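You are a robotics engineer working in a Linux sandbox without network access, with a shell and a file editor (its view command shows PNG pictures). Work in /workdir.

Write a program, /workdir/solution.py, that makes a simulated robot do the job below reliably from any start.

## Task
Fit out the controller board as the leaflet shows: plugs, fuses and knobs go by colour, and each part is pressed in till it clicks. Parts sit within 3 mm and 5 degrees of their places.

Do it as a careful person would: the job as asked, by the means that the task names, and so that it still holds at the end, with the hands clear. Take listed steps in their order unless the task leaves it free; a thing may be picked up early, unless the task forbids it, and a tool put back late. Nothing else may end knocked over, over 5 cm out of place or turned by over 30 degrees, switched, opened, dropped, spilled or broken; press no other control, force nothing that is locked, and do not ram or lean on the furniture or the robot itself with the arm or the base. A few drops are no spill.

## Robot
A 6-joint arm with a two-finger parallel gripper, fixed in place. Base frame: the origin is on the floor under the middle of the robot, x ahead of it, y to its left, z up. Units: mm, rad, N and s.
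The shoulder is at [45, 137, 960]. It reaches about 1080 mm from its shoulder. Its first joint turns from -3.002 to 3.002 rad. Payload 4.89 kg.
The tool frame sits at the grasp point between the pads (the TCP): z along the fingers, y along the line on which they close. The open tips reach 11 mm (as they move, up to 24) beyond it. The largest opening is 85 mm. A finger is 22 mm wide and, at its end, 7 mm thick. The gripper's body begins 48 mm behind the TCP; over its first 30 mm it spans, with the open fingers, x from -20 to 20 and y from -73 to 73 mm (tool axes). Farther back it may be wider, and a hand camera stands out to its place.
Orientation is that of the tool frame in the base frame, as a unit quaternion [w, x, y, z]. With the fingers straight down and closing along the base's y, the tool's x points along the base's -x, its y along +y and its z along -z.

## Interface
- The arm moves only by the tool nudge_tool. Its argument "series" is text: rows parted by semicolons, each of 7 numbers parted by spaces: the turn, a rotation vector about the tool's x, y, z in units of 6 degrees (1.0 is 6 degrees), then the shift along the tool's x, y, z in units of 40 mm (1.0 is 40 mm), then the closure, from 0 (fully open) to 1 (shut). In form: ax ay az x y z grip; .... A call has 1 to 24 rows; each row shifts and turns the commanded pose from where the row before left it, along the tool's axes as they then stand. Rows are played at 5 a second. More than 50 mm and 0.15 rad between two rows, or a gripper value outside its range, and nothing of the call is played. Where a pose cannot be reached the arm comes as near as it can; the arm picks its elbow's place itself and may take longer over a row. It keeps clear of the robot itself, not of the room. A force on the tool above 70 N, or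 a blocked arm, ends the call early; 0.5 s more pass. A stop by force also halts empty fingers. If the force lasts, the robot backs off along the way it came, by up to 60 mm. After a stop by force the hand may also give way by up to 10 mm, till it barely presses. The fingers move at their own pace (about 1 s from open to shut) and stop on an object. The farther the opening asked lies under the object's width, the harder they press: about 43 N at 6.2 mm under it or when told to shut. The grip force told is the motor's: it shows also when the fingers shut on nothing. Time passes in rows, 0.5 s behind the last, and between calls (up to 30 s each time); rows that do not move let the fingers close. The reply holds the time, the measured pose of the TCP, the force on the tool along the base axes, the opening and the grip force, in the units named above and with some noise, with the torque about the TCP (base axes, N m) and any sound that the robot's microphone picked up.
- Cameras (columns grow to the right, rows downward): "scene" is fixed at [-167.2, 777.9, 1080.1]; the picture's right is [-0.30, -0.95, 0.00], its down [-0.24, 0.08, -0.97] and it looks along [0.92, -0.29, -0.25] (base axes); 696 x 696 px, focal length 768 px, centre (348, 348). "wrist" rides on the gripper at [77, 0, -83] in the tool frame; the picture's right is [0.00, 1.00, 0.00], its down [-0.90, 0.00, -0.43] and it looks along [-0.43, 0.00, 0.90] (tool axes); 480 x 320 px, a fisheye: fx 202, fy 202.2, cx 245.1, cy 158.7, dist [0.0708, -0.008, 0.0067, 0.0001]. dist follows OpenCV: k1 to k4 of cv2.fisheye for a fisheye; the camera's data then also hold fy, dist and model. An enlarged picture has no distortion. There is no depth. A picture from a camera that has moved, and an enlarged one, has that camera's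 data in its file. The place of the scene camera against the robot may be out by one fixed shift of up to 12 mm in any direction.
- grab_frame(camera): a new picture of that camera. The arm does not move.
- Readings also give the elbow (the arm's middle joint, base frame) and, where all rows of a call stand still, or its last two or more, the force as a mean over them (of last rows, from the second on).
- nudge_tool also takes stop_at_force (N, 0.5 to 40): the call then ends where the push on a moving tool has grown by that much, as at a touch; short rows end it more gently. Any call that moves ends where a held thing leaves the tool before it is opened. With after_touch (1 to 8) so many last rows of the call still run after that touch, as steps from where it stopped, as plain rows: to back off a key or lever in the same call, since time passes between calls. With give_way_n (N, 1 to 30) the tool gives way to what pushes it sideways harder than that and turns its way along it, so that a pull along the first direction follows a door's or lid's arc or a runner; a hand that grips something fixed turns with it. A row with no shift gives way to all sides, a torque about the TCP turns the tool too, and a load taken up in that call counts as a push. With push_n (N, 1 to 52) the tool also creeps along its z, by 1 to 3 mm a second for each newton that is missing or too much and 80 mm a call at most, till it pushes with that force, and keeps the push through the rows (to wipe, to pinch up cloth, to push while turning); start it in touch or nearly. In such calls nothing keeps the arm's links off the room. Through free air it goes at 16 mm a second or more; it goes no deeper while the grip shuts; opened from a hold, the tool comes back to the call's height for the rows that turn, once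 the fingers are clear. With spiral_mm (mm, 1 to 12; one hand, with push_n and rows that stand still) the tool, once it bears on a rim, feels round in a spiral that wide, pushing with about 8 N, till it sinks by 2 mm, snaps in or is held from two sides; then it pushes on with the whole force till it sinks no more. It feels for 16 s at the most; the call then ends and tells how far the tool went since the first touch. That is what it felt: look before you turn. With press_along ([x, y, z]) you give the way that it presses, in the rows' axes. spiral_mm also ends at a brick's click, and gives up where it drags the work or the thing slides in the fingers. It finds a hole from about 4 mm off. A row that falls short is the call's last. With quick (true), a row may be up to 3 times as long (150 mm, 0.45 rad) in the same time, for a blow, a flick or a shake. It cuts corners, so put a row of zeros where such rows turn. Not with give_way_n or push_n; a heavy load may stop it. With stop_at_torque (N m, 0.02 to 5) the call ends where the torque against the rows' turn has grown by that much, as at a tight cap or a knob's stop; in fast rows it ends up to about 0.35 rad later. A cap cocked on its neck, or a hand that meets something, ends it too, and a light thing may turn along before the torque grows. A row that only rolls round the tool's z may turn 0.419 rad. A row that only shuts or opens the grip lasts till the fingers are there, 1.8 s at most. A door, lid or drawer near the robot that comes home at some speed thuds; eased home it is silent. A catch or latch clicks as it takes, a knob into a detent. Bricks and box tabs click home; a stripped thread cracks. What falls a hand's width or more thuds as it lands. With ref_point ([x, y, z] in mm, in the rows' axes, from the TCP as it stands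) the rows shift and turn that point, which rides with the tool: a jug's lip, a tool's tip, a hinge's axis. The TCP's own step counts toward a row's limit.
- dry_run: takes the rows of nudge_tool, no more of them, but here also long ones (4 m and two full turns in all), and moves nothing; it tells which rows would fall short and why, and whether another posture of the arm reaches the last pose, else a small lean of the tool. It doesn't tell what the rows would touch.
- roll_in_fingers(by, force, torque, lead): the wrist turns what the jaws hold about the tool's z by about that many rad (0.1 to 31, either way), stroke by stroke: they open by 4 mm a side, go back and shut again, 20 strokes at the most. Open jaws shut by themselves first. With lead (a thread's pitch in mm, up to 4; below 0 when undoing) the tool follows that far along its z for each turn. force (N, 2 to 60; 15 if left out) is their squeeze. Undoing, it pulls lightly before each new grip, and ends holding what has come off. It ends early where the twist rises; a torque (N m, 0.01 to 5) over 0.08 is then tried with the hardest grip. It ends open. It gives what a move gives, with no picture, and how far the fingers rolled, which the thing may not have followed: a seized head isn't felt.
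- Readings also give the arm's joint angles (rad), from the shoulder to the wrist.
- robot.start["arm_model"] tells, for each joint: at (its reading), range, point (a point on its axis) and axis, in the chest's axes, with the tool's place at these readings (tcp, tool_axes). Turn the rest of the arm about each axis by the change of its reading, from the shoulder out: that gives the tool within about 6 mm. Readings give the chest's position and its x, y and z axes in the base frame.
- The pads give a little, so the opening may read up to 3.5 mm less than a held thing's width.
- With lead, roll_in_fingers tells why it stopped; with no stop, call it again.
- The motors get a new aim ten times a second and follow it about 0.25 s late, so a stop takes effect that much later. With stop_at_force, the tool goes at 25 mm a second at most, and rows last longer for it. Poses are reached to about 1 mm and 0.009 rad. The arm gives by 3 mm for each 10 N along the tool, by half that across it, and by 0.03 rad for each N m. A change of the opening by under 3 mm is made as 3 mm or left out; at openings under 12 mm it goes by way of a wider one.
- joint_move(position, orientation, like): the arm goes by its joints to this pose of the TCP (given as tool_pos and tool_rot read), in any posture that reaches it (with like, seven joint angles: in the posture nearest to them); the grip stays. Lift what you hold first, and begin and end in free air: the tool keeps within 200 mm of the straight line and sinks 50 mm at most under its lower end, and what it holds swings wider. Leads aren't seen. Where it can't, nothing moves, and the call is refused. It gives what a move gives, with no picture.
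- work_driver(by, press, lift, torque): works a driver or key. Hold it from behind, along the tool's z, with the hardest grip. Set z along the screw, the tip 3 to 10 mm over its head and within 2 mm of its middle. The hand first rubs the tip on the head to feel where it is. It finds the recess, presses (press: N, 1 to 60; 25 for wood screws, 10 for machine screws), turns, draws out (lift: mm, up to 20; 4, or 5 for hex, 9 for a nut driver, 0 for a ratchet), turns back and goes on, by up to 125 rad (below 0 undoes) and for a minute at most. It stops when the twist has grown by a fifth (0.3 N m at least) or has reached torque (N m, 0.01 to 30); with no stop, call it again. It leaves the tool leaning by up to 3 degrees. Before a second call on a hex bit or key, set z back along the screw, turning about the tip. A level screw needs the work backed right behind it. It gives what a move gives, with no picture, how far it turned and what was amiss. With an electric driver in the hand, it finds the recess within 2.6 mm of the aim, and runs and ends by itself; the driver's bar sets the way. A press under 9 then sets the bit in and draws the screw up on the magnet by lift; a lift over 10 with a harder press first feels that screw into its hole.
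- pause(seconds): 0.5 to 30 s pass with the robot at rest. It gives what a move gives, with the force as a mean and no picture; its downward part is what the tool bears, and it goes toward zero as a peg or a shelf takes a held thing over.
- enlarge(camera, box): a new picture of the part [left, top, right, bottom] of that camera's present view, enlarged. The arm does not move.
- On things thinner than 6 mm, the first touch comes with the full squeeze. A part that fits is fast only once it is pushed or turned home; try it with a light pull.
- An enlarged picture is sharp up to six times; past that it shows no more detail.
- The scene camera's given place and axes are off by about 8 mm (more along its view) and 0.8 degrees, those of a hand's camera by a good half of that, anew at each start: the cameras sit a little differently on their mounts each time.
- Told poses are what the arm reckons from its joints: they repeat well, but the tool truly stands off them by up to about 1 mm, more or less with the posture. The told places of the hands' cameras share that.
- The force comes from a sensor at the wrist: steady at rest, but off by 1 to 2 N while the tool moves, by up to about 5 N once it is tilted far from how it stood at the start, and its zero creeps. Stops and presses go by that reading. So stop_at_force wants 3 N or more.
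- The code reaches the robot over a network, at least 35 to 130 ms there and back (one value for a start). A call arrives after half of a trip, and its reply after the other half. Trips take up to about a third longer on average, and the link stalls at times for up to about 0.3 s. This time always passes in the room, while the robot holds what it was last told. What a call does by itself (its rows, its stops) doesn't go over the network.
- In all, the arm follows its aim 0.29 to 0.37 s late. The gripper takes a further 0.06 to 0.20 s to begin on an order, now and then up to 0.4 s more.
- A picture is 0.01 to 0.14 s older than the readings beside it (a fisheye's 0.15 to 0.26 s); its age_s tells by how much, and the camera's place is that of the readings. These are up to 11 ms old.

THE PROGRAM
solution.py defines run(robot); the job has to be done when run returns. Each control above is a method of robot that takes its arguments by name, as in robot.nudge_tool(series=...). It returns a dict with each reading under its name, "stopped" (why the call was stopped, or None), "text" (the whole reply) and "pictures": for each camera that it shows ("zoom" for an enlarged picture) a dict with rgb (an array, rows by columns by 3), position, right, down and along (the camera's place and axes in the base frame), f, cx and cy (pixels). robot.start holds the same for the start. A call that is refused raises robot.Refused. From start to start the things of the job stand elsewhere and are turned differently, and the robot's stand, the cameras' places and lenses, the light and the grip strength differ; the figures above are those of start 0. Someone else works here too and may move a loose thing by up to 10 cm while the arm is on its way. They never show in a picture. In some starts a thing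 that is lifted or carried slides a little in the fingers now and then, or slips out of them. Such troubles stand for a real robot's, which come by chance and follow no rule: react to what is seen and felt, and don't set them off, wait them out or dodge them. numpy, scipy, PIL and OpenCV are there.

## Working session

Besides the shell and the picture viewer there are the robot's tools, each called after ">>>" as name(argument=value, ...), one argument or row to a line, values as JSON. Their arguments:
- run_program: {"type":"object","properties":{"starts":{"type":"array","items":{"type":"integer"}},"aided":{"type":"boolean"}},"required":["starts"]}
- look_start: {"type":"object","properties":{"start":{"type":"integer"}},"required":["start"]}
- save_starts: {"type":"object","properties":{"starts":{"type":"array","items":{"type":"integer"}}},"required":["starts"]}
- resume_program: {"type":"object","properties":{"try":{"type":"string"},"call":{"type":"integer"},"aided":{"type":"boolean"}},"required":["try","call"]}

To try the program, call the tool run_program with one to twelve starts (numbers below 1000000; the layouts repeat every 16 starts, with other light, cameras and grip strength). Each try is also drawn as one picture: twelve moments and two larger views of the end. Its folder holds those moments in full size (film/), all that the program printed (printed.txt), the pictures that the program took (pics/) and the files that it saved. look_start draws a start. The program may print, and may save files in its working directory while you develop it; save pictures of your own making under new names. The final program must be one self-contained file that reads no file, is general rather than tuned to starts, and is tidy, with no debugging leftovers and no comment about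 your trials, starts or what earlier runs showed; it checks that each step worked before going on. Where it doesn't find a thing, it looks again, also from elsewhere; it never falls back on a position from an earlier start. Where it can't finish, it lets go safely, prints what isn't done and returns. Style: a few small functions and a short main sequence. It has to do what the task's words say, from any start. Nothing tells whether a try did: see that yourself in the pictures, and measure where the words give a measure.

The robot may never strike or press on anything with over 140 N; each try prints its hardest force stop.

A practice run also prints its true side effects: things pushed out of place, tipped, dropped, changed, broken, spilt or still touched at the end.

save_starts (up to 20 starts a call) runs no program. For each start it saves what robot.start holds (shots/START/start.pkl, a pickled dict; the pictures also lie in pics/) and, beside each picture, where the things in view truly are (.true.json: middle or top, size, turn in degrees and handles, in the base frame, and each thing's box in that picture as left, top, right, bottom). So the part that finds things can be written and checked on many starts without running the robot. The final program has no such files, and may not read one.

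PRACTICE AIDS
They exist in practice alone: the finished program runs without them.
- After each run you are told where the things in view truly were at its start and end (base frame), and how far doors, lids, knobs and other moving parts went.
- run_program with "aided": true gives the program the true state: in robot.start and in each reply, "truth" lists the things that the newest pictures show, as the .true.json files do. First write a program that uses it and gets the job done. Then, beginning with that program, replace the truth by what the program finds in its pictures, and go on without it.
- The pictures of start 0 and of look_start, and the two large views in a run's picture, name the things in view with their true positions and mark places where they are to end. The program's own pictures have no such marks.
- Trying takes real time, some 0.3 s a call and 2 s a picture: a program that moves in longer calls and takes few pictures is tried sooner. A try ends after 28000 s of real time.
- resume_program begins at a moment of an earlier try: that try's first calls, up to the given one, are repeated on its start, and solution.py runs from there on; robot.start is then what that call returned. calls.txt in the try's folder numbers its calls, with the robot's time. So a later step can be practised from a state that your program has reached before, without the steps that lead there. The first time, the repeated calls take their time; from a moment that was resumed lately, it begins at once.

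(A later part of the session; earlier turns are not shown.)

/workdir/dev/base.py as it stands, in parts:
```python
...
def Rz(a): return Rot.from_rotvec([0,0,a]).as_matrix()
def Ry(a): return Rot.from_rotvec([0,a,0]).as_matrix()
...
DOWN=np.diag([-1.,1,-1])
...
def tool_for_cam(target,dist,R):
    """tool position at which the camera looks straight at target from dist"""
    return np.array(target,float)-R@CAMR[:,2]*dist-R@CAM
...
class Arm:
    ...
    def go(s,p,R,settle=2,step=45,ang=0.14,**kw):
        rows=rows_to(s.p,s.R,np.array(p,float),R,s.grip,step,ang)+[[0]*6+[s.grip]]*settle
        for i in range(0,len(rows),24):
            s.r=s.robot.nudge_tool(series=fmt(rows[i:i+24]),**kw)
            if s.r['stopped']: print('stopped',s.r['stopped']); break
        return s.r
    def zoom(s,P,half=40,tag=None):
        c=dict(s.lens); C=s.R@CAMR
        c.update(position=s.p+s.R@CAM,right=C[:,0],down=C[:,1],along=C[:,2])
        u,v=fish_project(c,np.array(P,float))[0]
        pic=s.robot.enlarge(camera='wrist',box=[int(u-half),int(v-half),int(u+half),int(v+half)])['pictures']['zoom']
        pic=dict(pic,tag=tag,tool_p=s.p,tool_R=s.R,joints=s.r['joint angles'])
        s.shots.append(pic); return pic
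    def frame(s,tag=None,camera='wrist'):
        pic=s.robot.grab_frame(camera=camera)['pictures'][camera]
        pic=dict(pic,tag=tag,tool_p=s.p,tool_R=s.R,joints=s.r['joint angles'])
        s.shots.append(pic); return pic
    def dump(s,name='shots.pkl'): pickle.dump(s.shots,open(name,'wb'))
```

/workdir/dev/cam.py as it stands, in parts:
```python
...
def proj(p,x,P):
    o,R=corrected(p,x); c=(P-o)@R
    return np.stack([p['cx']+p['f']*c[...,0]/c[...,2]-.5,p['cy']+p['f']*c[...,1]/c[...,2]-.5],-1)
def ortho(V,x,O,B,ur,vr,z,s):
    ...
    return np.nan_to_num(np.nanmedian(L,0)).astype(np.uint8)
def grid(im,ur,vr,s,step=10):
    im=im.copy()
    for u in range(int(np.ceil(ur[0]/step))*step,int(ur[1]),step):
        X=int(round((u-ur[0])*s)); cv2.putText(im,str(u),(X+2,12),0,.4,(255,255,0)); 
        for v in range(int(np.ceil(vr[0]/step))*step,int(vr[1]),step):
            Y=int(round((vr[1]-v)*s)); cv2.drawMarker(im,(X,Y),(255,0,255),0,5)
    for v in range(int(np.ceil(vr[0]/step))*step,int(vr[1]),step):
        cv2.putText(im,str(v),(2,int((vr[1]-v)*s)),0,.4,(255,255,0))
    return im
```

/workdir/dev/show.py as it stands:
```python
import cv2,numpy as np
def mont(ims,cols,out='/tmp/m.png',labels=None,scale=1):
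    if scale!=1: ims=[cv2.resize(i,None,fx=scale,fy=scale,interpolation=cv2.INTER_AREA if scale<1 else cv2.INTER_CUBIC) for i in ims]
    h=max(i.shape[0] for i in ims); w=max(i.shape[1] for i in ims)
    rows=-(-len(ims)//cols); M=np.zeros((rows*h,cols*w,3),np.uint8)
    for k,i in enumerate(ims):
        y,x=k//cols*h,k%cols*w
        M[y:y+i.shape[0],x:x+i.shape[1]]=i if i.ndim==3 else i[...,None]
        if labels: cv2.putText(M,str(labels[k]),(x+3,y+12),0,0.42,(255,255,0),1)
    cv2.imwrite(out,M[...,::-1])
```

View /tmp/m.png

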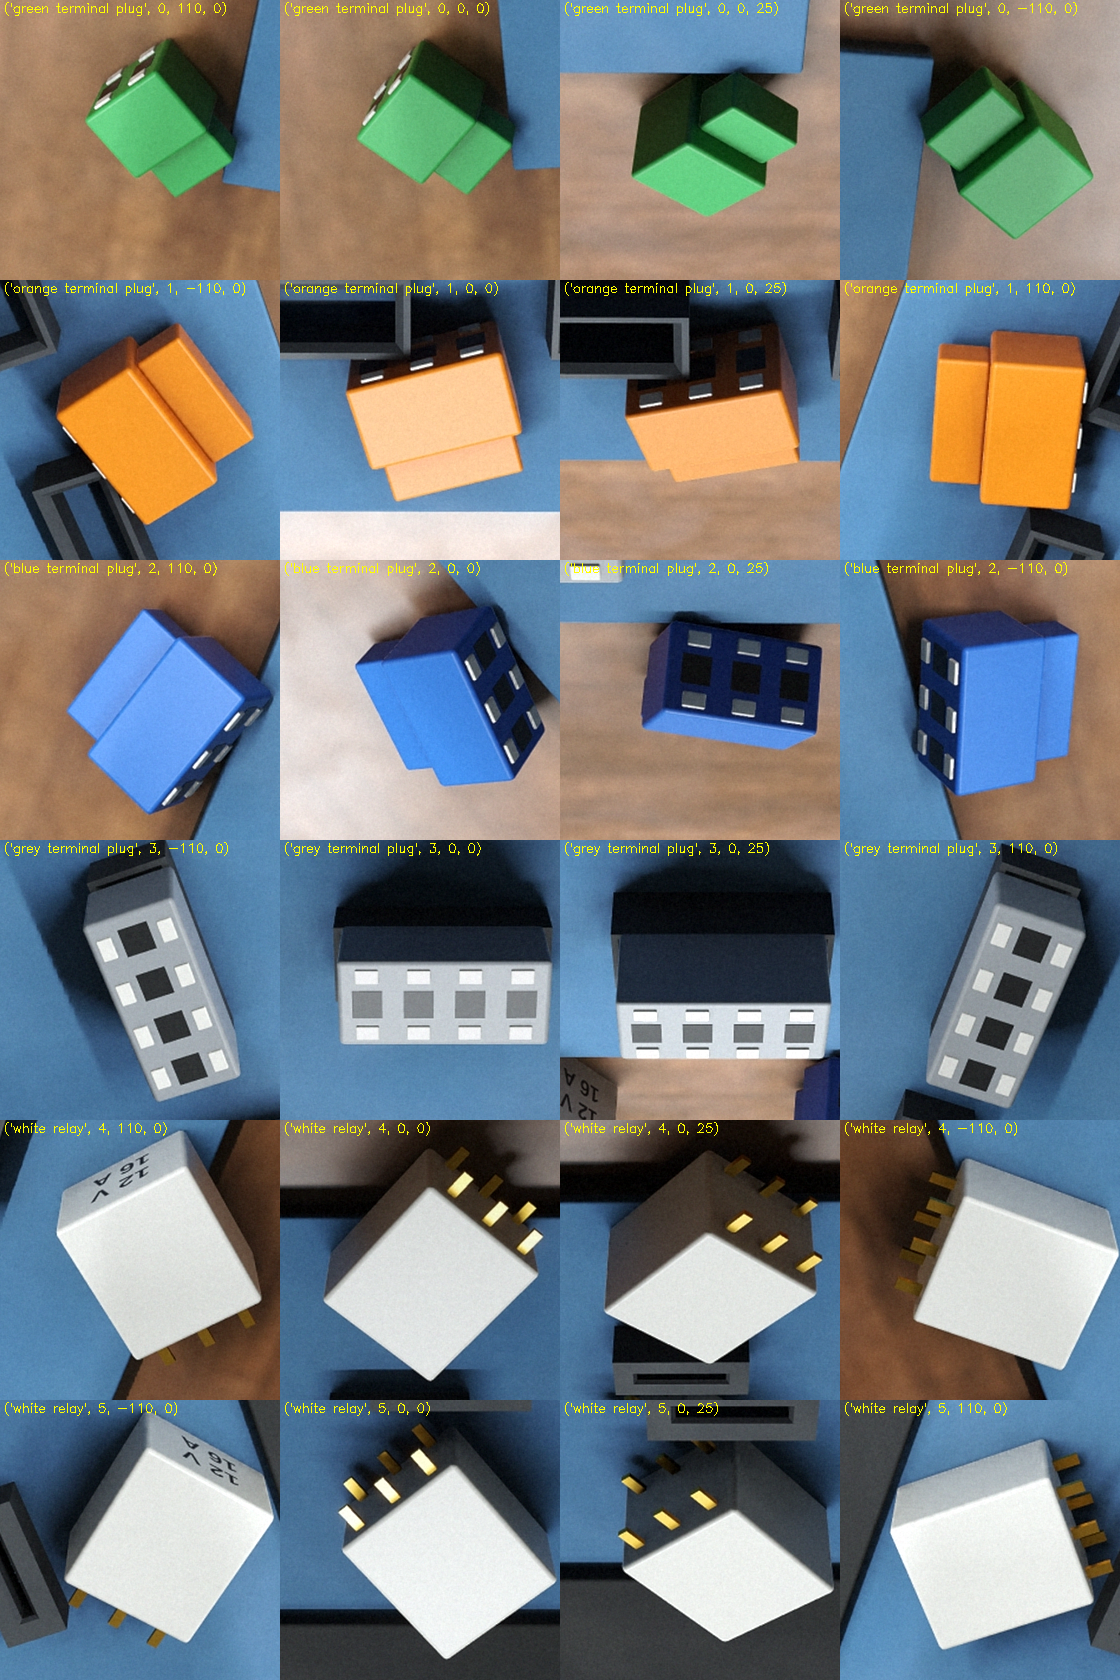

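View /tmp/m2.png

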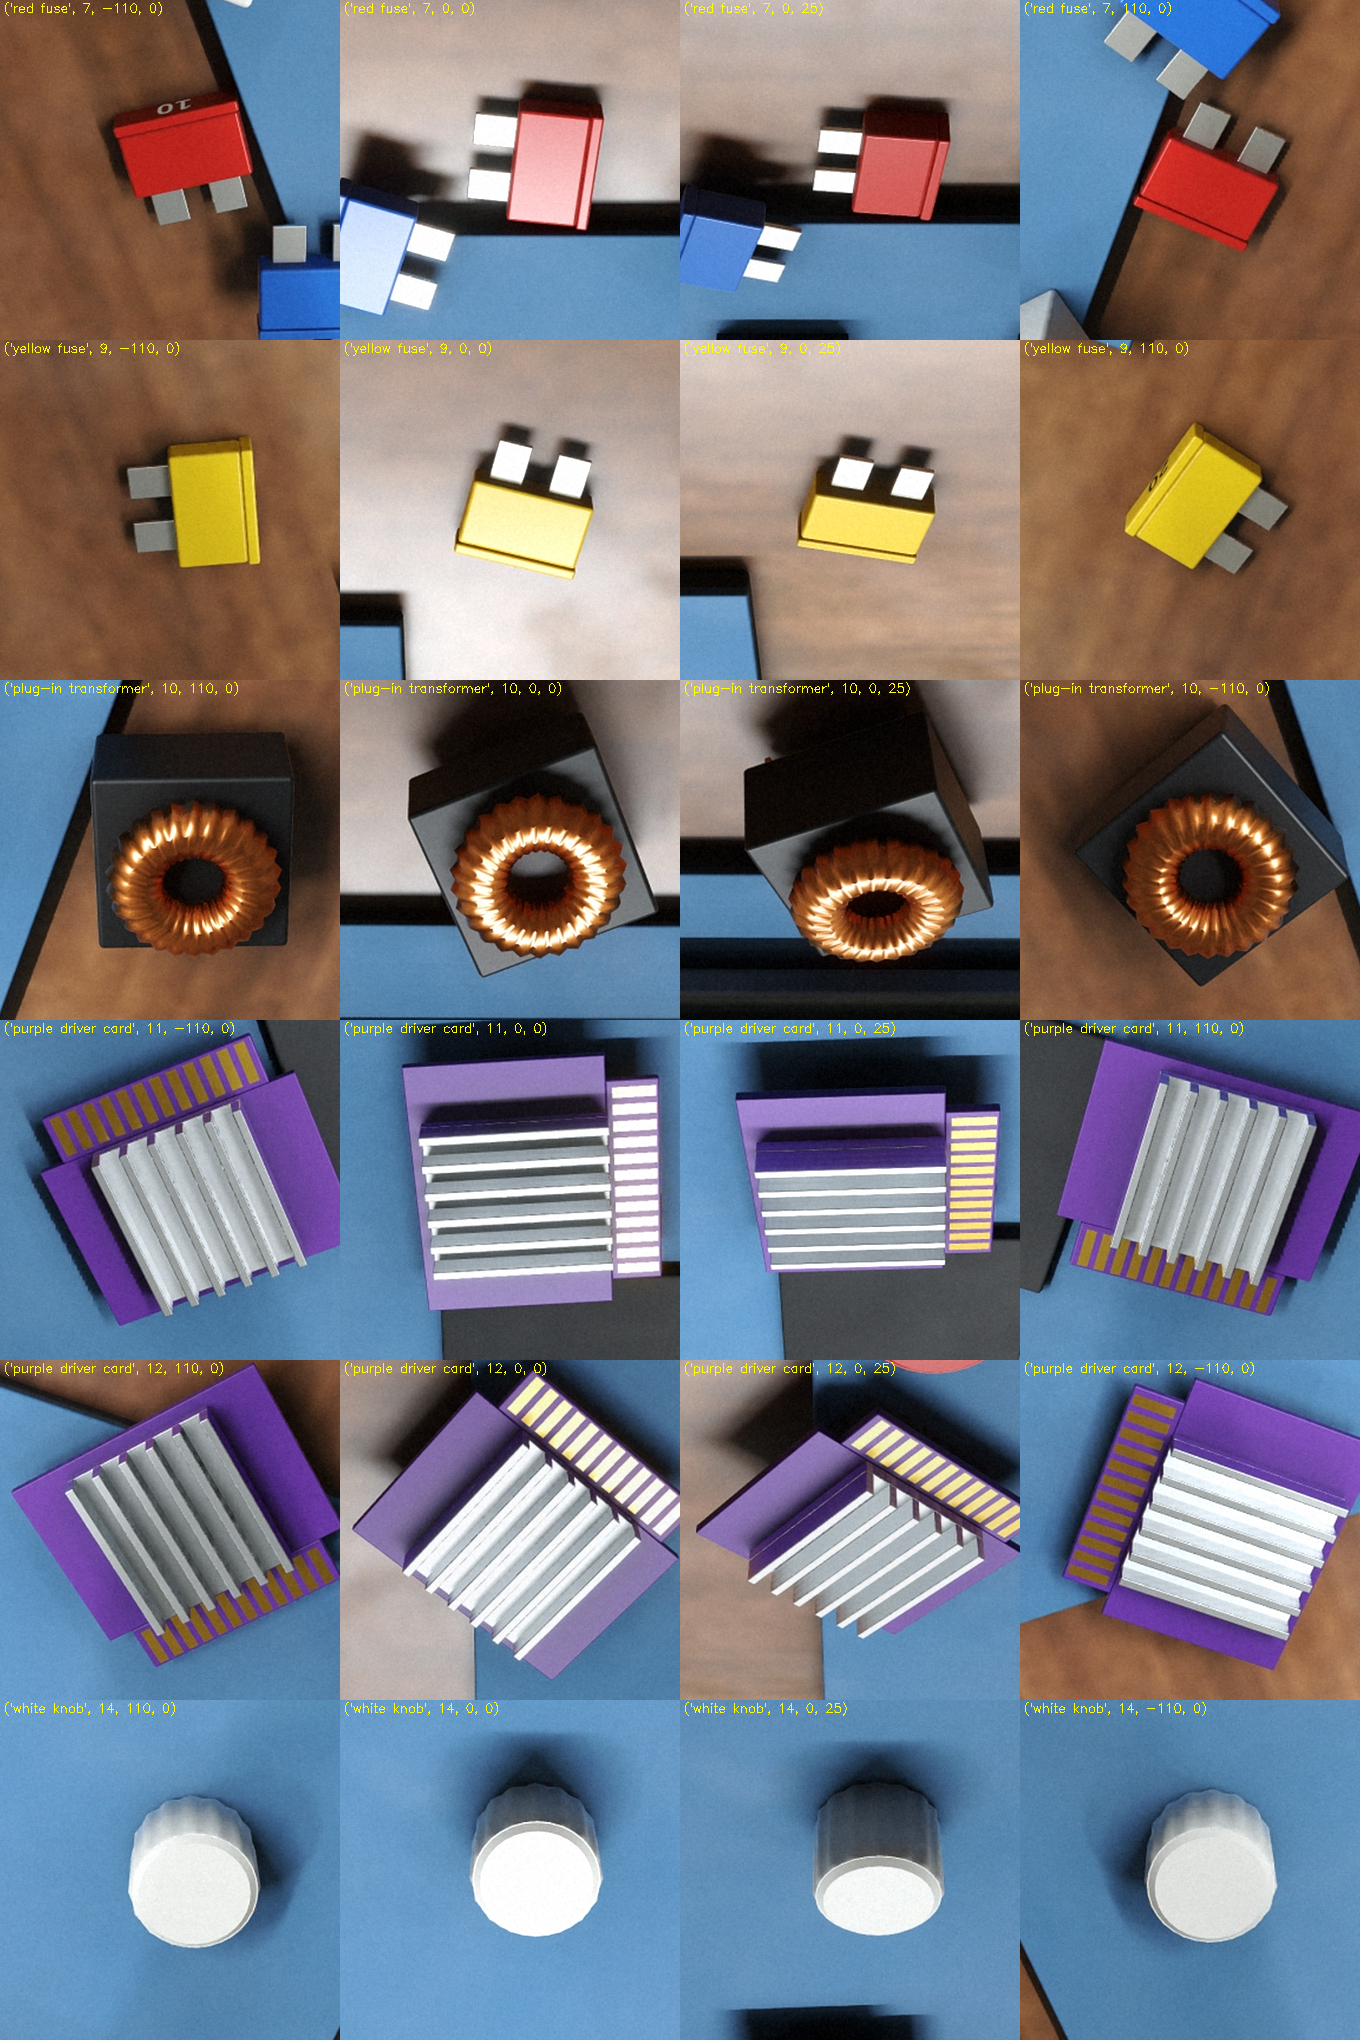

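```bash
cd /workdir/dev; rm /tmp/m*.png; python3 - <<'EOF'
import re
s=open('cam.py').read()
a=s.index("    L=[]"); b=s.index("def grid")
s=s[:a]+'''    acc=np.zeros(P.shape,np.float32); W=np.zeros(P.shape[:2],np.float32)+1e-6
    for p in V:
        uv=proj(p,x,P).astype(np.float32)
        ok=(uv.min(-1)>1)&(uv.max(-1)<478)
        acc+=cv2.remap(p['rgb'],uv[...,0],uv[...,1],cv2.INTER_LINEAR)*ok[...,None]; W+=ok
    return (acc/W[...,None]).astype(np.uint8)
'''+s[b:]
open('cam.py','w').write(s)
EOF
python3 - <<'EOF'
from cam import *
from show import *
S=pickle.load(open('../runs/006_start0/shots.pkl','rb')); x=np.load('he0.npy')
B=Rz(np.radians(-45)); O=np.array([699,520,0.])
ur,vr=(-115,115),(-85,75)
mont([grid(ortho(S[:24],x,O,B,ur,vr,772.06,6),ur,vr,6)],1)
ur,vr=(-340,340),(-130,120)
mont([grid(ortho(S[:24]+S[100:],x,O,B,ur,vr,756,2.5),ur,vr,2.5,20)],1,'/tmp/m2.png')
EOF
```

```text
(no output)
```

View /tmp/m.png

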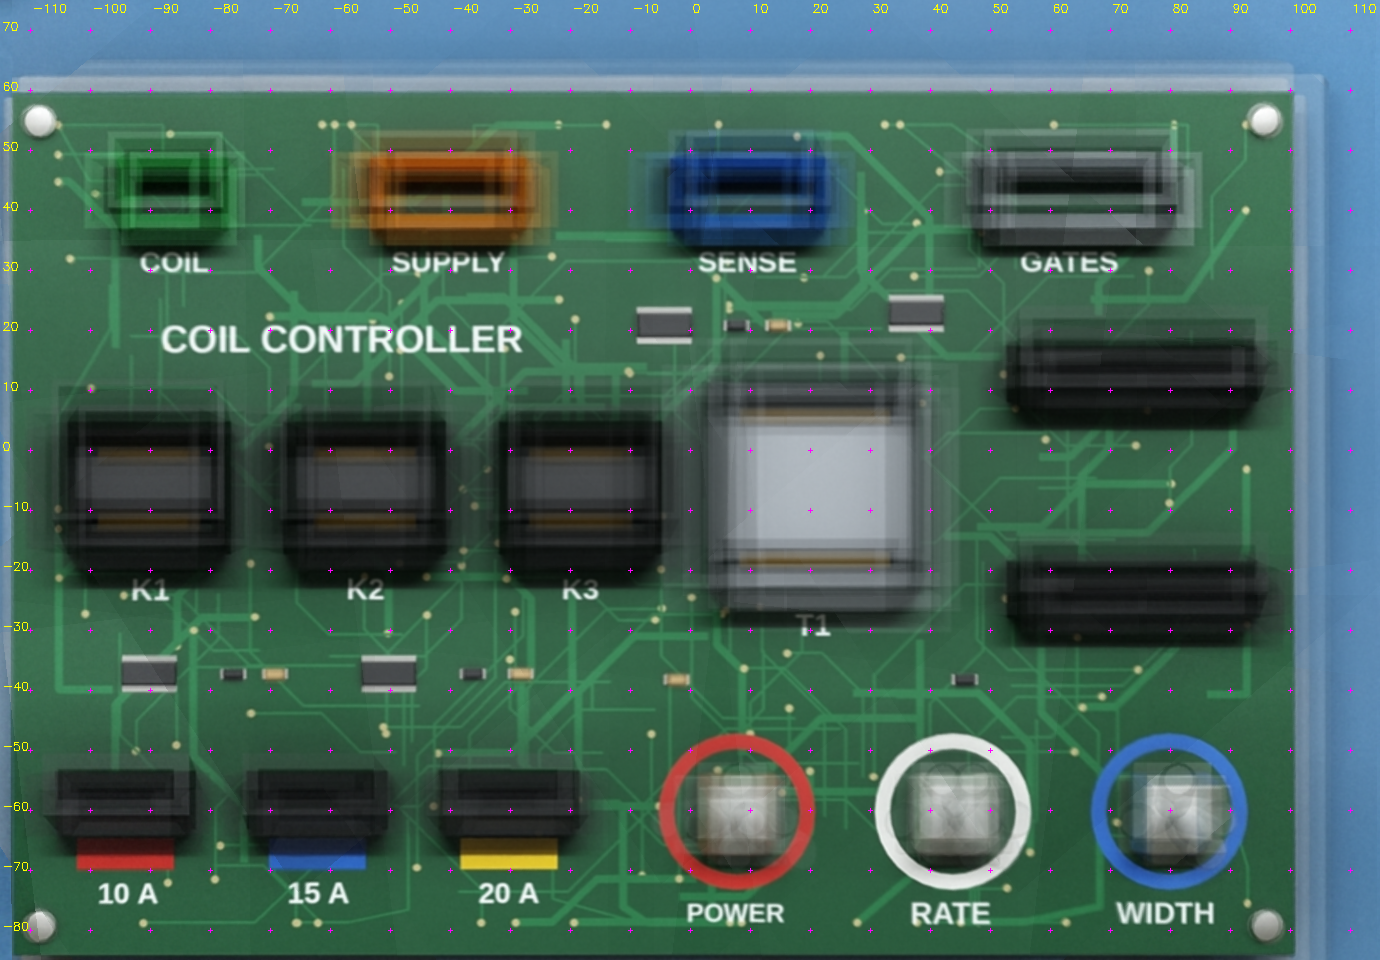

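View /tmp/m2.png

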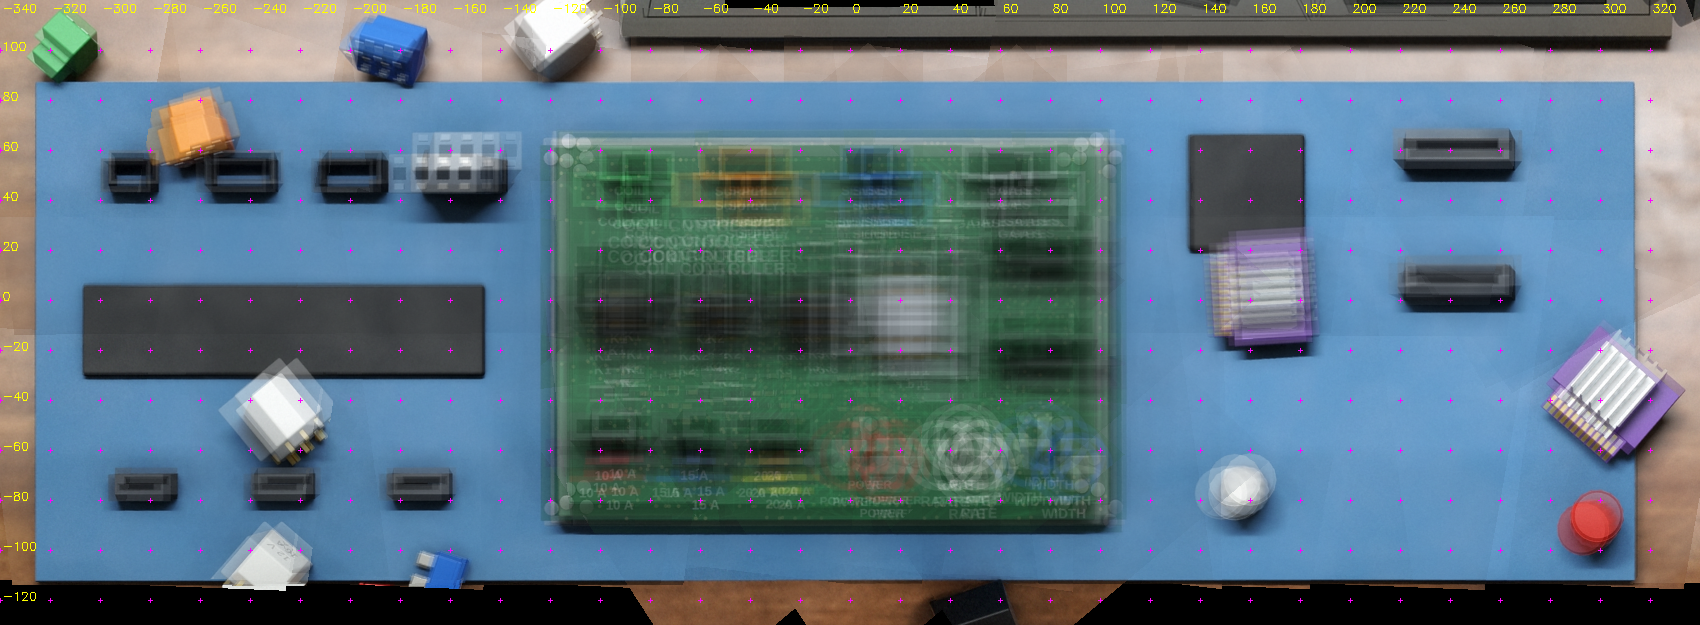

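```bash
cd /workdir/dev; python3 - <<'EOF'
from cam import *
from show import *
S=pickle.load(open('../runs/006_start0/shots.pkl','rb')); x=np.load('he0.npy')
B=Rz(np.radians(-45)); O=np.array([699,520,772.06])+B@[-6.2,-12.1,0]; print(O)
ims=[];lab=[]
for name,(u,v),h in (('plug',(-34,56),18),('relay',(-48,6),18),('tr',(27,6),23),('fuse',(-56,-48),16),('card',(80,-12),25),('knob',(50,-48),16)):
    P=O+B@[u,v,8]
    for grp in (S[0:6],S[6:12],S[18:24],S[30:36]):
        p=min(grp,key=lambda p:np.linalg.norm(proj(p,x,P)-240))
        c=proj(p,x,P); r=int(h*p['f']/np.linalg.norm(P-p['position']))
        im=cv2.getRectSubPix(p['rgb'],(2*r,2*r),tuple(c))
        ims.append((255*(cv2.resize(im,(260,260),interpolation=cv2.INTER_CUBIC)/255)**0.7).astype(np.uint8)); lab.append(p['tag'])
mont(ims,4,labels=lab)
EOF
```

```text
[686.0599459  515.82806999 772.06      ]
```

View /tmp/m.png

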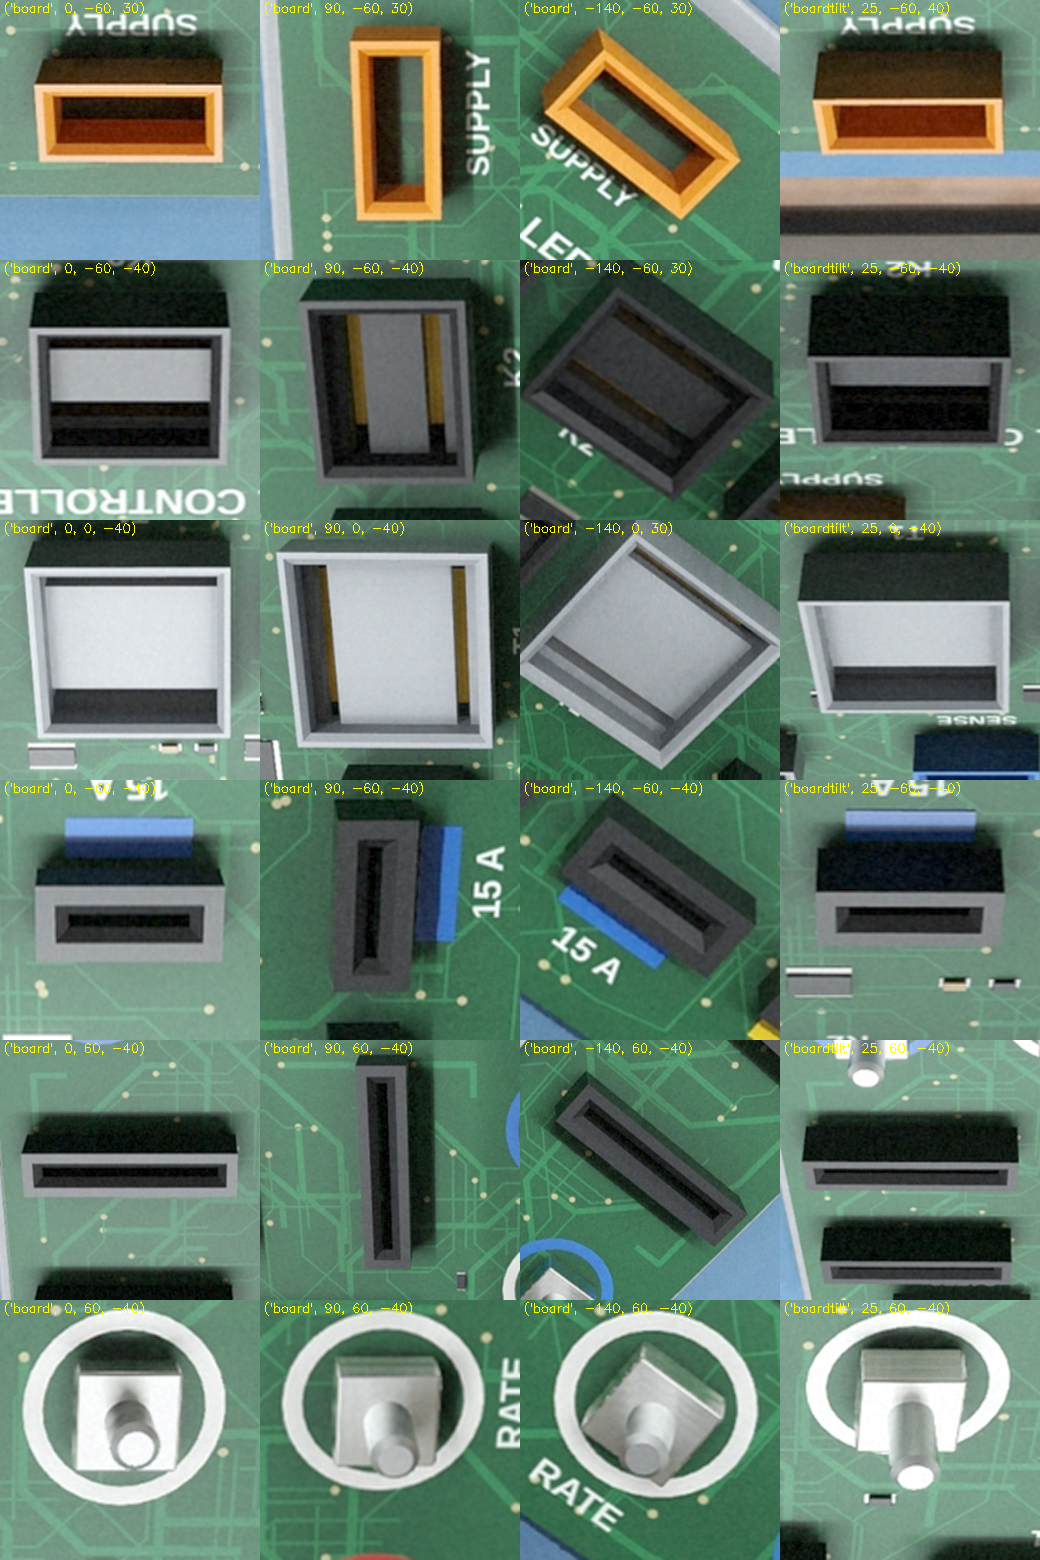

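```bash
cd /workdir/dev; cat > meas.py <<'EOF'
from cam import *
from show import *
from scipy.signal import find_peaks
S=pickle.load(open('../runs/006_start0/shots.pkl','rb')); x=np.load('he0.npy')
B=Rz(np.radians(-45)); O=np.array([686.06,515.83,772.06])
for p in S: p['g']=cv2.GaussianBlur(np.sqrt(p['rgb'].astype(np.float32)/255),(0,0),0.8)
def resp(V,P,T):
    """mean edge response of points P (...,n,3) with tangent T, board frame"""
    tot=0;cnt=0
    W=O+P@B.T; T=np.broadcast_to(T,P.shape)@B.T
    for p in V:
        uv=proj(p,x,W); t=proj(p,x,W+T*.1)-uv; t/=np.linalg.norm(t,axis=-1,keepdims=True); n=t[...,::-1]*[1,-1]
        ok=(uv.min(-1)>3)&(uv.max(-1)<476)
        if ok.mean()<.9: continue
        f=lambda q:cv2.remap(p['g'],q.reshape(-1,q.shape[-2],2).astype(np.float32),None,cv2.INTER_LINEAR).reshape(*q.shape[:-1],3)
        g=np.linalg.norm(f(uv+n*.7)-f(uv-n*.7),axis=-1)
        tot=tot+np.sqrt(g).mean(-1); cnt+=1
    return tot/max(cnt,1)
def scan(V,c,axis,ext,zs,ds,top=4):
    out=[]
    Z,D,L=np.meshgrid(zs,ds,np.linspace(-ext,ext,9),indexing='ij')
    P=np.stack([c[0]+(D if axis==0 else L),c[1]+(L if axis==0 else D),Z],-1)
    r=resp(V,P,np.array([axis,1-axis,0.]))
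    from scipy.ndimage import maximum_filter
    m=(maximum_filter(r,5)==r); I=np.argwhere(m); I=I[np.argsort(-r[m])][:top]
    return ' '.join(f'(d{ds[j]:.2f} z{zs[i]:.1f} r{r[i,j]:.2f})' for i,j in I)
if __name__=='__main__':
  for name,c,hx,hy in (('green',(-80,56),9,6),('orange',(-34,56),13,6),('blue',(16,56),13,6),('grey',(70,56),17,6),('K1',(-84,6),14,11),('K2',(-48,6),14,11),('K3',(-12,6),14,11),('T',(27,6),18,18),('c1',(80,26),21,4),('c2',(80,-12),21,4),('f1',(-88,-48),11,5),('f2',(-56,-48),11,5),('f3',(-24,-48),11,5)):
    print(name)
    for axis,h,e in ((0,hx,hy),(1,hy,hx)):
        for sg in (-1,1): print('   ','uv'[axis],scan(S[:36],c,axis,max(e-3,1),np.arange(5,16,.1),sg*np.arange(max(h-4,0),h+2.5,.05),3))
EOF
python3 meas.py
```

```text
green
    u (d-6.95 z7.4 r0.49) (d-9.30 z8.7 r0.44) (d-8.60 z10.1 r0.41)
    u (d6.75 z7.3 r0.54) (d9.10 z8.7 r0.47) (d8.40 z10.8 r0.39)
    v (d-7.35 z8.5 r0.70) (d-4.90 z7.4 r0.63) (d-7.25 z9.3 r0.58)
    v (d2.55 z7.3 r0.54) (d3.80 z8.5 r0.48) (d2.50 z10.3 r0.39)
orange
    u (d-10.80 z7.6 r0.45) (d-13.20 z8.8 r0.44) (d-12.05 z10.5 r0.35)
    u (d10.50 z7.5 r0.55) (d12.80 z8.9 r0.54) (d11.10 z5.9 r0.42)
    v (d-7.25 z8.6 r0.62) (d-7.20 z9.5 r0.53) (d-4.85 z7.5 r0.52)
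    v (d2.55 z7.5 r0.47) (d3.85 z8.6 r0.46) (d4.90 z8.8 r0.44)
blue
    u (d-10.85 z7.6 r0.51) (d-13.20 z9.0 r0.49) (d-12.10 z9.1 r0.40)
    u (d10.45 z7.7 r0.54) (d12.80 z9.0 r0.50) (d10.90 z6.3 r0.41)
    v (d-7.30 z8.8 r0.67) (d-7.25 z9.6 r0.59) (d-4.85 z8.2 r0.53)
    v (d2.55 z7.6 r0.51) (d3.85 z8.7 r0.47) (d3.80 z9.4 r0.46)
grey
    u (d-14.70 z7.7 r0.59) (d-17.05 z8.9 r0.56) (d-14.90 z5.6 r0.42)
    u (d14.20 z7.7 r0.59) (d16.50 z9.1 r0.54) (d16.80 z7.2 r0.37)
    v (d-7.25 z8.9 r0.73) (d-4.85 z7.4 r0.59) (d-4.95 z8.3 r0.59)
    v (d2.50 z7.8 r0.55) (d4.85 z9.1 r0.52) (d3.75 z9.4 r0.47)
K1
    u (d-11.25 z9.2 r0.42) (d-13.10 z6.9 r0.40) (d-12.50 z10.2 r0.39)
    u (d13.65 z10.5 r0.44) (d11.30 z8.7 r0.40) (d12.50 z10.3 r0.40)
    v (d-11.30 z10.3 r0.53) (d-8.95 z8.7 r0.41) (d-12.20 z15.5 r0.38)
    v (d9.85 z10.2 r0.52) (d8.70 z8.9 r0.37) (d10.50 z7.9 r0.36)
K2
    u (d-12.65 z7.0 r0.43) (d-12.55 z10.3 r0.42) (d-12.35 z11.3 r0.38)
    u (d11.15 z9.0 r0.39) (d12.80 z9.0 r0.38) (d13.50 z10.3 r0.38)
    v (d-11.25 z10.2 r0.52) (d-9.00 z8.8 r0.44) (d-11.65 z13.1 r0.38)
    v (d9.85 z10.2 r0.51) (d10.75 z6.7 r0.37) (d10.50 z7.9 r0.36)
K3
    u (d-12.60 z10.3 r0.40) (d-13.70 z10.2 r0.38) (d-13.30 z8.9 r0.37)
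    u (d11.25 z9.0 r0.40) (d12.10 z6.8 r0.39) (d12.15 z7.2 r0.39)
    v (d-11.20 z10.2 r0.56) (d-8.95 z8.8 r0.46) (d-11.75 z13.5 r0.40)
    v (d9.90 z10.3 r0.52) (d10.55 z7.7 r0.38) (d9.30 z12.1 r0.37)
T
    u (d-17.80 z10.3 r0.59) (d-16.60 z7.0 r0.37) (d-17.00 z11.6 r0.35)
    u (d17.50 z10.4 r0.55) (d15.20 z9.1 r0.36) (d15.75 z7.4 r0.36)
    v (d-17.75 z10.4 r0.70) (d-15.40 z8.8 r0.41) (d-18.00 z12.8 r0.38)
    v (d15.15 z9.1 r0.47) (d16.40 z10.3 r0.46) (d17.45 z10.4 r0.45)
c1
    u (d-19.10 z9.0 r0.47) (d-21.15 z8.8 r0.37) (d-17.45 z6.8 r0.32)
    u (d18.70 z9.0 r0.45) (d17.15 z7.1 r0.34) (d19.45 z5.3 r0.31)
    v (d-5.85 z8.9 r0.60) (d-3.75 z9.1 r0.48) (d-2.15 z7.6 r0.43)
    v (d1.55 z9.0 r0.52) (d0.00 z5.4 r0.36) (d0.00 z6.8 r0.34)
c2
    u (d-19.00 z8.9 r0.41) (d-21.05 z8.7 r0.38) (d-17.40 z7.3 r0.28)
    u (d18.80 z9.1 r0.42) (d20.90 z9.2 r0.33) (d17.05 z7.8 r0.31)
    v (d-3.85 z8.9 r0.53) (d-0.05 z7.7 r0.44) (d-1.75 z9.1 r0.41)
    v (d3.60 z9.1 r0.50) (d0.00 z7.6 r0.42) (d0.20 z6.1 r0.38)
f1
    u (d-11.70 z7.6 r0.26) (d-13.25 z15.9 r0.26) (d-9.25 z7.7 r0.25)
    u (d11.80 z7.6 r0.41) (d13.05 z9.8 r0.36) (d12.25 z10.3 r0.32)
    v (d-3.05 z7.8 r0.50) (d-2.85 z10.2 r0.39) (d-4.10 z11.4 r0.36)
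    v (d4.30 z7.9 r0.49) (d1.05 z6.5 r0.45) (d1.30 z7.6 r0.37)
f2
    u (d-11.70 z7.6 r0.30) (d-9.05 z9.9 r0.28) (d-9.25 z7.8 r0.28)
    u (d11.80 z7.7 r0.33) (d9.35 z7.8 r0.25) (d12.30 z8.6 r0.24)
    v (d-3.05 z7.9 r0.48) (d-2.80 z10.2 r0.38) (d-3.45 z8.5 r0.37)
    v (d4.35 z7.9 r0.50) (d1.10 z6.5 r0.45) (d1.45 z10.5 r0.36)
f3
    u (d-11.75 z7.8 r0.32) (d-12.40 z9.2 r0.27) (d-9.25 z8.1 r0.26)
    u (d11.75 z7.8 r0.33) (d12.45 z5.0 r0.26) (d12.35 z5.3 r0.26)
    v (d-3.05 z7.8 r0.50) (d-4.25 z11.6 r0.40) (d-2.80 z10.1 r0.39)
    v (d4.35 z7.8 r0.49) (d1.10 z6.4 r0.44) (d2.60 z5.0 r0.34)
```

```bash
cd /workdir/dev; cat > meas2.py <<'EOF'
from meas import *
for c in ((-88,-48),(-56,-48),(-24,-48)):
    for z in (7.8,6.5):
        ds=np.arange(-8,8,.05)
        P=np.stack(np.broadcast_arrays(c[0]+np.linspace(-6,6,9)[None],c[1]+ds[:,None],z),-1)
        r=resp(S[:36],P,np.array([1.,0,0])); print(c,z,[(round(ds[i],2).item(),round(float(r[i]),2)) for i in find_peaks(r,prominence=.03)[0]])
from scipy.optimize import minimize
def circ(c,r,z,V):
    a=np.linspace(0,6.28,40); P=np.c_[c[0]+r*np.cos(a),c[1]+r*np.sin(a),a*0+z]; return resp(V,P[None],np.c_[-np.sin(a),np.cos(a),0*a][None])[0]
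for u in (14,50,86):
    for r0,z0 in ((13,0),(10.5,0),(2,16),(2,18),(2,20)):
        m=minimize(lambda q:-circ(q[:2],q[2],q[3],S[:36]),[u,-48,r0,z0],method='Nelder-Mead',options=dict(initial_simplex=np.r_[[[u,-48,r0,z0]],np.array([u,-48,r0,z0])+np.eye(4)*.5],xatol=.02,fatol=.001)); print(u,m.x.round(2),round(m.fun,2))
print('pot body',scan(S[:36],(50,-48),1,3,np.arange(3,10,.1),np.arange(-8,8,.05),4))
print('relay floor',scan(S[:36],(-48,6),1,6,np.arange(0,8,.1),np.arange(-8,8,.05),6))
print('T floor',scan(S[:36],(27,6),1,8,np.arange(0,8,.1),np.arange(-14,14,.05),6))
V=S[100:]
for name,c,hx,hy in (('green',(-281,62),9,6),('blue',(-192,62),13,6),('c1',(249,72),21,4),('c2',(249,18),21,4),('f1',(-276,-62),11,5),('f3',(-166,-62),11,5)):
    print(name)
    for axis,h,e in ((0,hx,hy),(1,hy,hx)):
        for sg in (-1,1): print('   ','uv'[axis],scan(V,c,axis,max(e-3,1),np.arange(-9,-5,.1),sg*np.arange(max(h-5,0),h+3.5,.05),3))
for name,c,axis,e,zs in (('board+u',(107,0),0,50,(-2,2)),('board-u',(-107,0),0,50,(-2,2)),('board+v',(0,72),1,20,(-2,2)),('board-v',(0,-72),1,20,(-2,2)),('base-v',(0,-76),1,20,(-14,-5)),('base+u',(111,0),0,20,(-14,-5)),('mat-u',(-320,-40),0,20,(-18,-14)),('mat+u',(320,50),0,20,(-18,-14)),('mat-v',(200,-100),1,20,(-18,-14)),('mat+v',(200,100),1,20,(-18,-14)),('pad1',(-301,0),0,10,(-15,-11)),('pad1',(-141,0),0,10,(-15,-11)),('pad1',(-180,18),1,10,(-15,-11)),('pad1',(-180,-18),1,10,(-15,-11)),('pad2',(142,55),0,10,(-15,-11)),('pad2',(188,55),0,10,(-15,-11)),('pad2',(165,78),1,10,(-15,-11))):
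    print(name,c,scan(S[:36]+V,c,axis,e,np.arange(*zs,.1),np.arange(-3,3,.05),2))
EOF
python3 meas2.py
```

```text
(-88, -48) 7.8 [(-6.35, 0.32), (-3.05, 0.5), (-0.55, 0.33), (1.3, 0.4), (4.35, 0.49), (6.8, 0.24)]
(-88, -48) 6.5 [(-6.5, 0.3), (-4.05, 0.27), (-3.1, 0.32), (-1.6, 0.22), (1.1, 0.51), (2.7, 0.4), (4.4, 0.31), (6.0, 0.2), (7.3, 0.18)]
(-56, -48) 7.8 [(-6.35, 0.32), (-3.0, 0.49), (-0.5, 0.34), (1.3, 0.4), (4.35, 0.49), (6.8, 0.22)]
(-56, -48) 6.5 [(-6.45, 0.3), (-3.85, 0.25), (-3.05, 0.3), (-1.6, 0.21), (1.1, 0.51), (2.7, 0.39), (4.45, 0.31), (6.05, 0.21)]
(-24, -48) 7.8 [(-6.35, 0.37), (-3.05, 0.51), (-0.55, 0.35), (1.25, 0.35), (4.35, 0.49), (6.8, 0.24)]
(-24, -48) 6.5 [(-6.45, 0.38), (-3.75, 0.28), (-3.15, 0.33), (-1.5, 0.19), (1.1, 0.5), (2.7, 0.36), (4.35, 0.3), (6.3, 0.2)]
14 [ 13.93 -48.07  13.04   0.13] -0.4
14 [ 13.95 -48.07  10.38   0.14] -0.39
14 [ 13.93 -48.07   2.13  15.88] -0.38
14 [ 14.34 -47.85   2.5   15.68] -0.31
14 [ 13.48 -47.82   2.12  18.96] -0.22
50 [ 49.96 -48.06  13.     0.2 ] -0.57
50 [ 49.98 -48.06  10.41   0.26] -0.56
50 [ 49.91 -48.1    2.11  16.  ] -0.38
50 [ 49.94 -47.53   2.5   15.58] -0.34
50 [ 50.54 -47.92   3.02  18.22] -0.23
86 [ 85.95 -48.03  13.     0.39] -0.39
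86 [ 85.95 -48.01  10.41   0.39] -0.39
86 [ 85.95 -48.04   2.09  16.07] -0.37
86 [ 85.87 -47.94   2.78  17.6 ] -0.25
86 [ 85.38 -47.32   2.61  19.31] -0.23
pot body (d-6.50 z6.2 r0.52) (d-6.65 z5.1 r0.46) (d6.35 z5.4 r0.46) (d-6.90 z3.6 r0.40)
relay floor (d4.15 z4.3 r0.49) (d-4.40 z4.0 r0.46) (d-4.55 z5.2 r0.43) (d6.30 z1.3 r0.38) (d-6.85 z4.4 r0.37) (d-3.65 z0.0 r0.37)Traceback (most recent call last):
  File "/workdir/dev/meas2.py", line 15, in <module>
    print('T floor',scan(S[:36],(27,6),1,8,np.arange(0,8,.1),np.arange(-14,14,.05),6))
                    ~~~~^^^^^^^^^^^^^^^^^^^^^^^^^^^^^^^^^^^^^^^^^^^^^^^^^^^^^^^^^^^^^
  File "/workdir/dev/meas.py", line 23, in scan
    r=resp(V,P,np.array([axis,1-axis,0.]))
  File "/workdir/dev/meas.py", line 16, in resp
    g=np.linalg.norm(f(uv+n*.7)-f(uv-n*.7),axis=-1)
                     ~^^^^^^^^^
  File "/workdir/dev/meas.py", line 15, in <lambda>
    f=lambda q:cv2.remap(p['g'],q.reshape(-1,q.shape[-2],2).astype(np.float32),None,cv2.INTER_LINEAR).reshape(*q.shape[:-1],3)
               ~~~~~~~~~^^^^^^^^^^^^^^^^^^^^^^^^^^^^^^^^^^^^^^^^^^^^^^^^^^^^^^^^^^^^^^^^^^^^^^^^^^^^^
cv2.error: OpenCV(4.12.0) /io/opencv/modules/imgproc/src/imgwarp.cpp:1713: error: (-215:Assertion failed) dst.cols < SHRT_MAX && dst.rows < SHRT_MAX && src.cols < SHRT_MAX && src.rows < SHRT_MAX in function 'remap'
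```

```bash
cd /workdir/dev; python3 - <<'EOF'
s=open('meas2.py').read()
s="from meas import *\n"+s[s.index("print('T floor'"):].replace("np.arange(-14,14,.05),6)","np.arange(-14,14,.1),6)")
open('meas2.py','w').write(s)
EOF
python3 meas2.py
```

```text
T floor (d10.70 z4.3 r0.64) (d-10.90 z4.4 r0.55) (d-13.30 z4.5 r0.47) (d-12.90 z1.0 r0.44) (d-13.80 z7.3 r0.41) (d-11.90 z6.0 r0.39)
green
    u (d-6.40 z-8.9 r0.47) (d-6.20 z-5.1 r0.38) (d-7.50 z-5.4 r0.37)
    u (d10.40 z-8.0 r0.48) (d8.10 z-9.0 r0.46) (d9.30 z-6.1 r0.45)
    v (d-6.75 z-6.8 r0.57) (d-5.80 z-9.0 r0.43) (d-4.15 z-5.1 r0.35)
    v (d5.10 z-6.9 r0.50) (d3.75 z-7.5 r0.43) (d6.10 z-9.0 r0.39)
blue
    u (d-11.15 z-8.3 r0.49) (d-11.15 z-5.1 r0.35) (d-9.60 z-5.1 r0.33)
    u (d10.90 z-8.5 r0.48) (d13.30 z-7.2 r0.46) (d11.75 z-6.7 r0.37)
    v (d-6.80 z-6.5 r0.60) (d-5.80 z-9.0 r0.41) (d-3.90 z-5.2 r0.33)
    v (d3.70 z-7.4 r0.48) (d4.95 z-6.3 r0.46) (d6.20 z-9.0 r0.38)
c1
    u (d-17.30 z-9.0 r0.40) (d-21.50 z-7.6 r0.31) (d-22.10 z-8.9 r0.29)
    u (d23.05 z-7.4 r0.46) (d24.35 z-9.0 r0.44) (d24.45 z-7.6 r0.44)
    v (d-3.10 z-8.4 r0.62) (d-7.45 z-8.5 r0.59) (d-0.00 z-7.4 r0.50)
    v (d0.15 z-7.8 r0.50) (d4.00 z-7.4 r0.24) (d6.75 z-8.2 r0.08)
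c2
    u (d-16.85 z-8.2 r0.51) (d-17.25 z-7.1 r0.46) (d-21.50 z-7.7 r0.34)
    u (d18.45 z-8.1 r0.59) (d23.00 z-7.6 r0.49) (d23.75 z-5.6 r0.38)
    v (d-6.00 z-7.4 r0.63) (d-1.35 z-7.9 r0.61) (d-0.00 z-5.1 r0.35)
    v (d1.95 z-7.4 r0.48) (d2.35 z-9.0 r0.47) (d1.35 z-8.0 r0.43)
f1
    u (d-7.15 z-9.0 r0.32) (d-7.10 z-7.2 r0.28) (d-11.35 z-8.9 r0.28)
    u (d12.75 z-8.9 r0.41) (d8.95 z-9.0 r0.34) (d9.25 z-8.5 r0.34)
    v (d-5.45 z-8.3 r0.56) (d-1.25 z-8.8 r0.54) (d-0.40 z-5.1 r0.40)
    v (d1.30 z-7.9 r0.47) (d0.75 z-8.8 r0.45) (d0.90 z-6.5 r0.45)
f3
    u (d-11.05 z-8.3 r0.34) (d-7.00 z-9.0 r0.32) (d-7.35 z-7.7 r0.30)
    u (d13.00 z-8.2 r0.40) (d9.40 z-8.0 r0.37) (d9.00 z-8.9 r0.36)
    v (d-5.30 z-8.7 r0.56) (d-1.10 z-9.0 r0.53) (d-6.00 z-6.0 r0.39)
    v (d1.50 z-8.6 r0.48) (d0.90 z-9.0 r0.42) (d0.00 z-6.1 r0.30)
board+u (107, 0) (d0.15 z-1.3 r0.44) (d-0.05 z-0.6 r0.44)Traceback (most recent call last):
  File "/workdir/dev/meas2.py", line 9, in <module>
    print(name,c,scan(S[:36]+V,c,axis,e,np.arange(*zs,.1),np.arange(-3,3,.05),2))
                 ~~~~^^^^^^^^^^^^^^^^^^^^^^^^^^^^^^^^^^^^^^^^^^^^^^^^^^^^^^^^^^^
  File "/workdir/dev/meas.py", line 25, in scan
    m=(maximum_filter(r,5)==r); I=np.argwhere(m); I=I[np.argsort(-r[m])][:top]
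                                                                  ~^^^
TypeError: 'float' object is not subscriptable
```

```bash
cd /workdir; cat > solution.py <<'EOF'
import sys, os, time, cv2
sys.path.insert(0,'/workdir/dev')
from base import *
def run(robot):
    t0=time.time()
    a=Arm(robot); s=robot.start['pictures']['scene']; im=cv2.blur(s['rgb'].astype(float),(3,3))
    m=((im[...,1]>1.35*im[...,0])&(im[...,1]>1.15*im[...,2])&(im[...,1]>30)).astype(np.uint8)
    m=cv2.morphologyEx(m,cv2.MORPH_CLOSE,np.ones((7,7)))
    n,l,st,c=cv2.connectedComponentsWithStats(m); k=1+np.argmax(st[1:,4]); u,v=c[k]
    d=s['along']+s['right']*(u-s['cx'])/s['f']+s['down']*(v-s['cy'])/s['f']; O=s['position']+d*(772-s['position'][2])/d[2]
    B=Rz(np.radians(-45))
    def tool(yaw,tilt=0): return Rz(np.radians(45+yaw))@Ry(np.radians(-tilt))@DOWN
    a.go(O+B@[0,-60,230],tool(0)); a.frame('top'); a.zoom(O,90,'top')
    for yaw,tilt,du,dv in ((0,20,0,0),(0,-20,0,0),(100,0,50,0),(-100,0,-50,0)):
        R=tool(yaw,tilt); P=O+B@[du,dv,0]
        a.go(tool_for_cam(P,230,R),R,settle=3); a.zoom(P,70,('cal',yaw,tilt))
    for yaw,us,vs in ((-100,(-310,-160),(-85,85)),(-100,(0,),(-120,)),(-100,(160,300),(-85,50)),(80,(300,160),(-85,50)),(80,(0,),(-120,)),(80,(-160,-310),(-85,85))):
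        for u in us:
            P=O+B@[u,np.mean(vs),-15]; R=tool(yaw)
            p=tool_for_cam(P,290,R); r=np.linalg.norm(p[:2]-[60,0]); p[:2]=[60,0]+(p[:2]-[60,0])*min(1,880/r)
            a.go(p,R,settle=3)
            for v in vs: a.zoom(O+B@[u,v,-15],70,('survey',yaw,u,v))
            if u==0: a.frame(('fish',yaw))
    a.dump(); print(O,t0,time.time())
EOF
```

```text
(no output)
```

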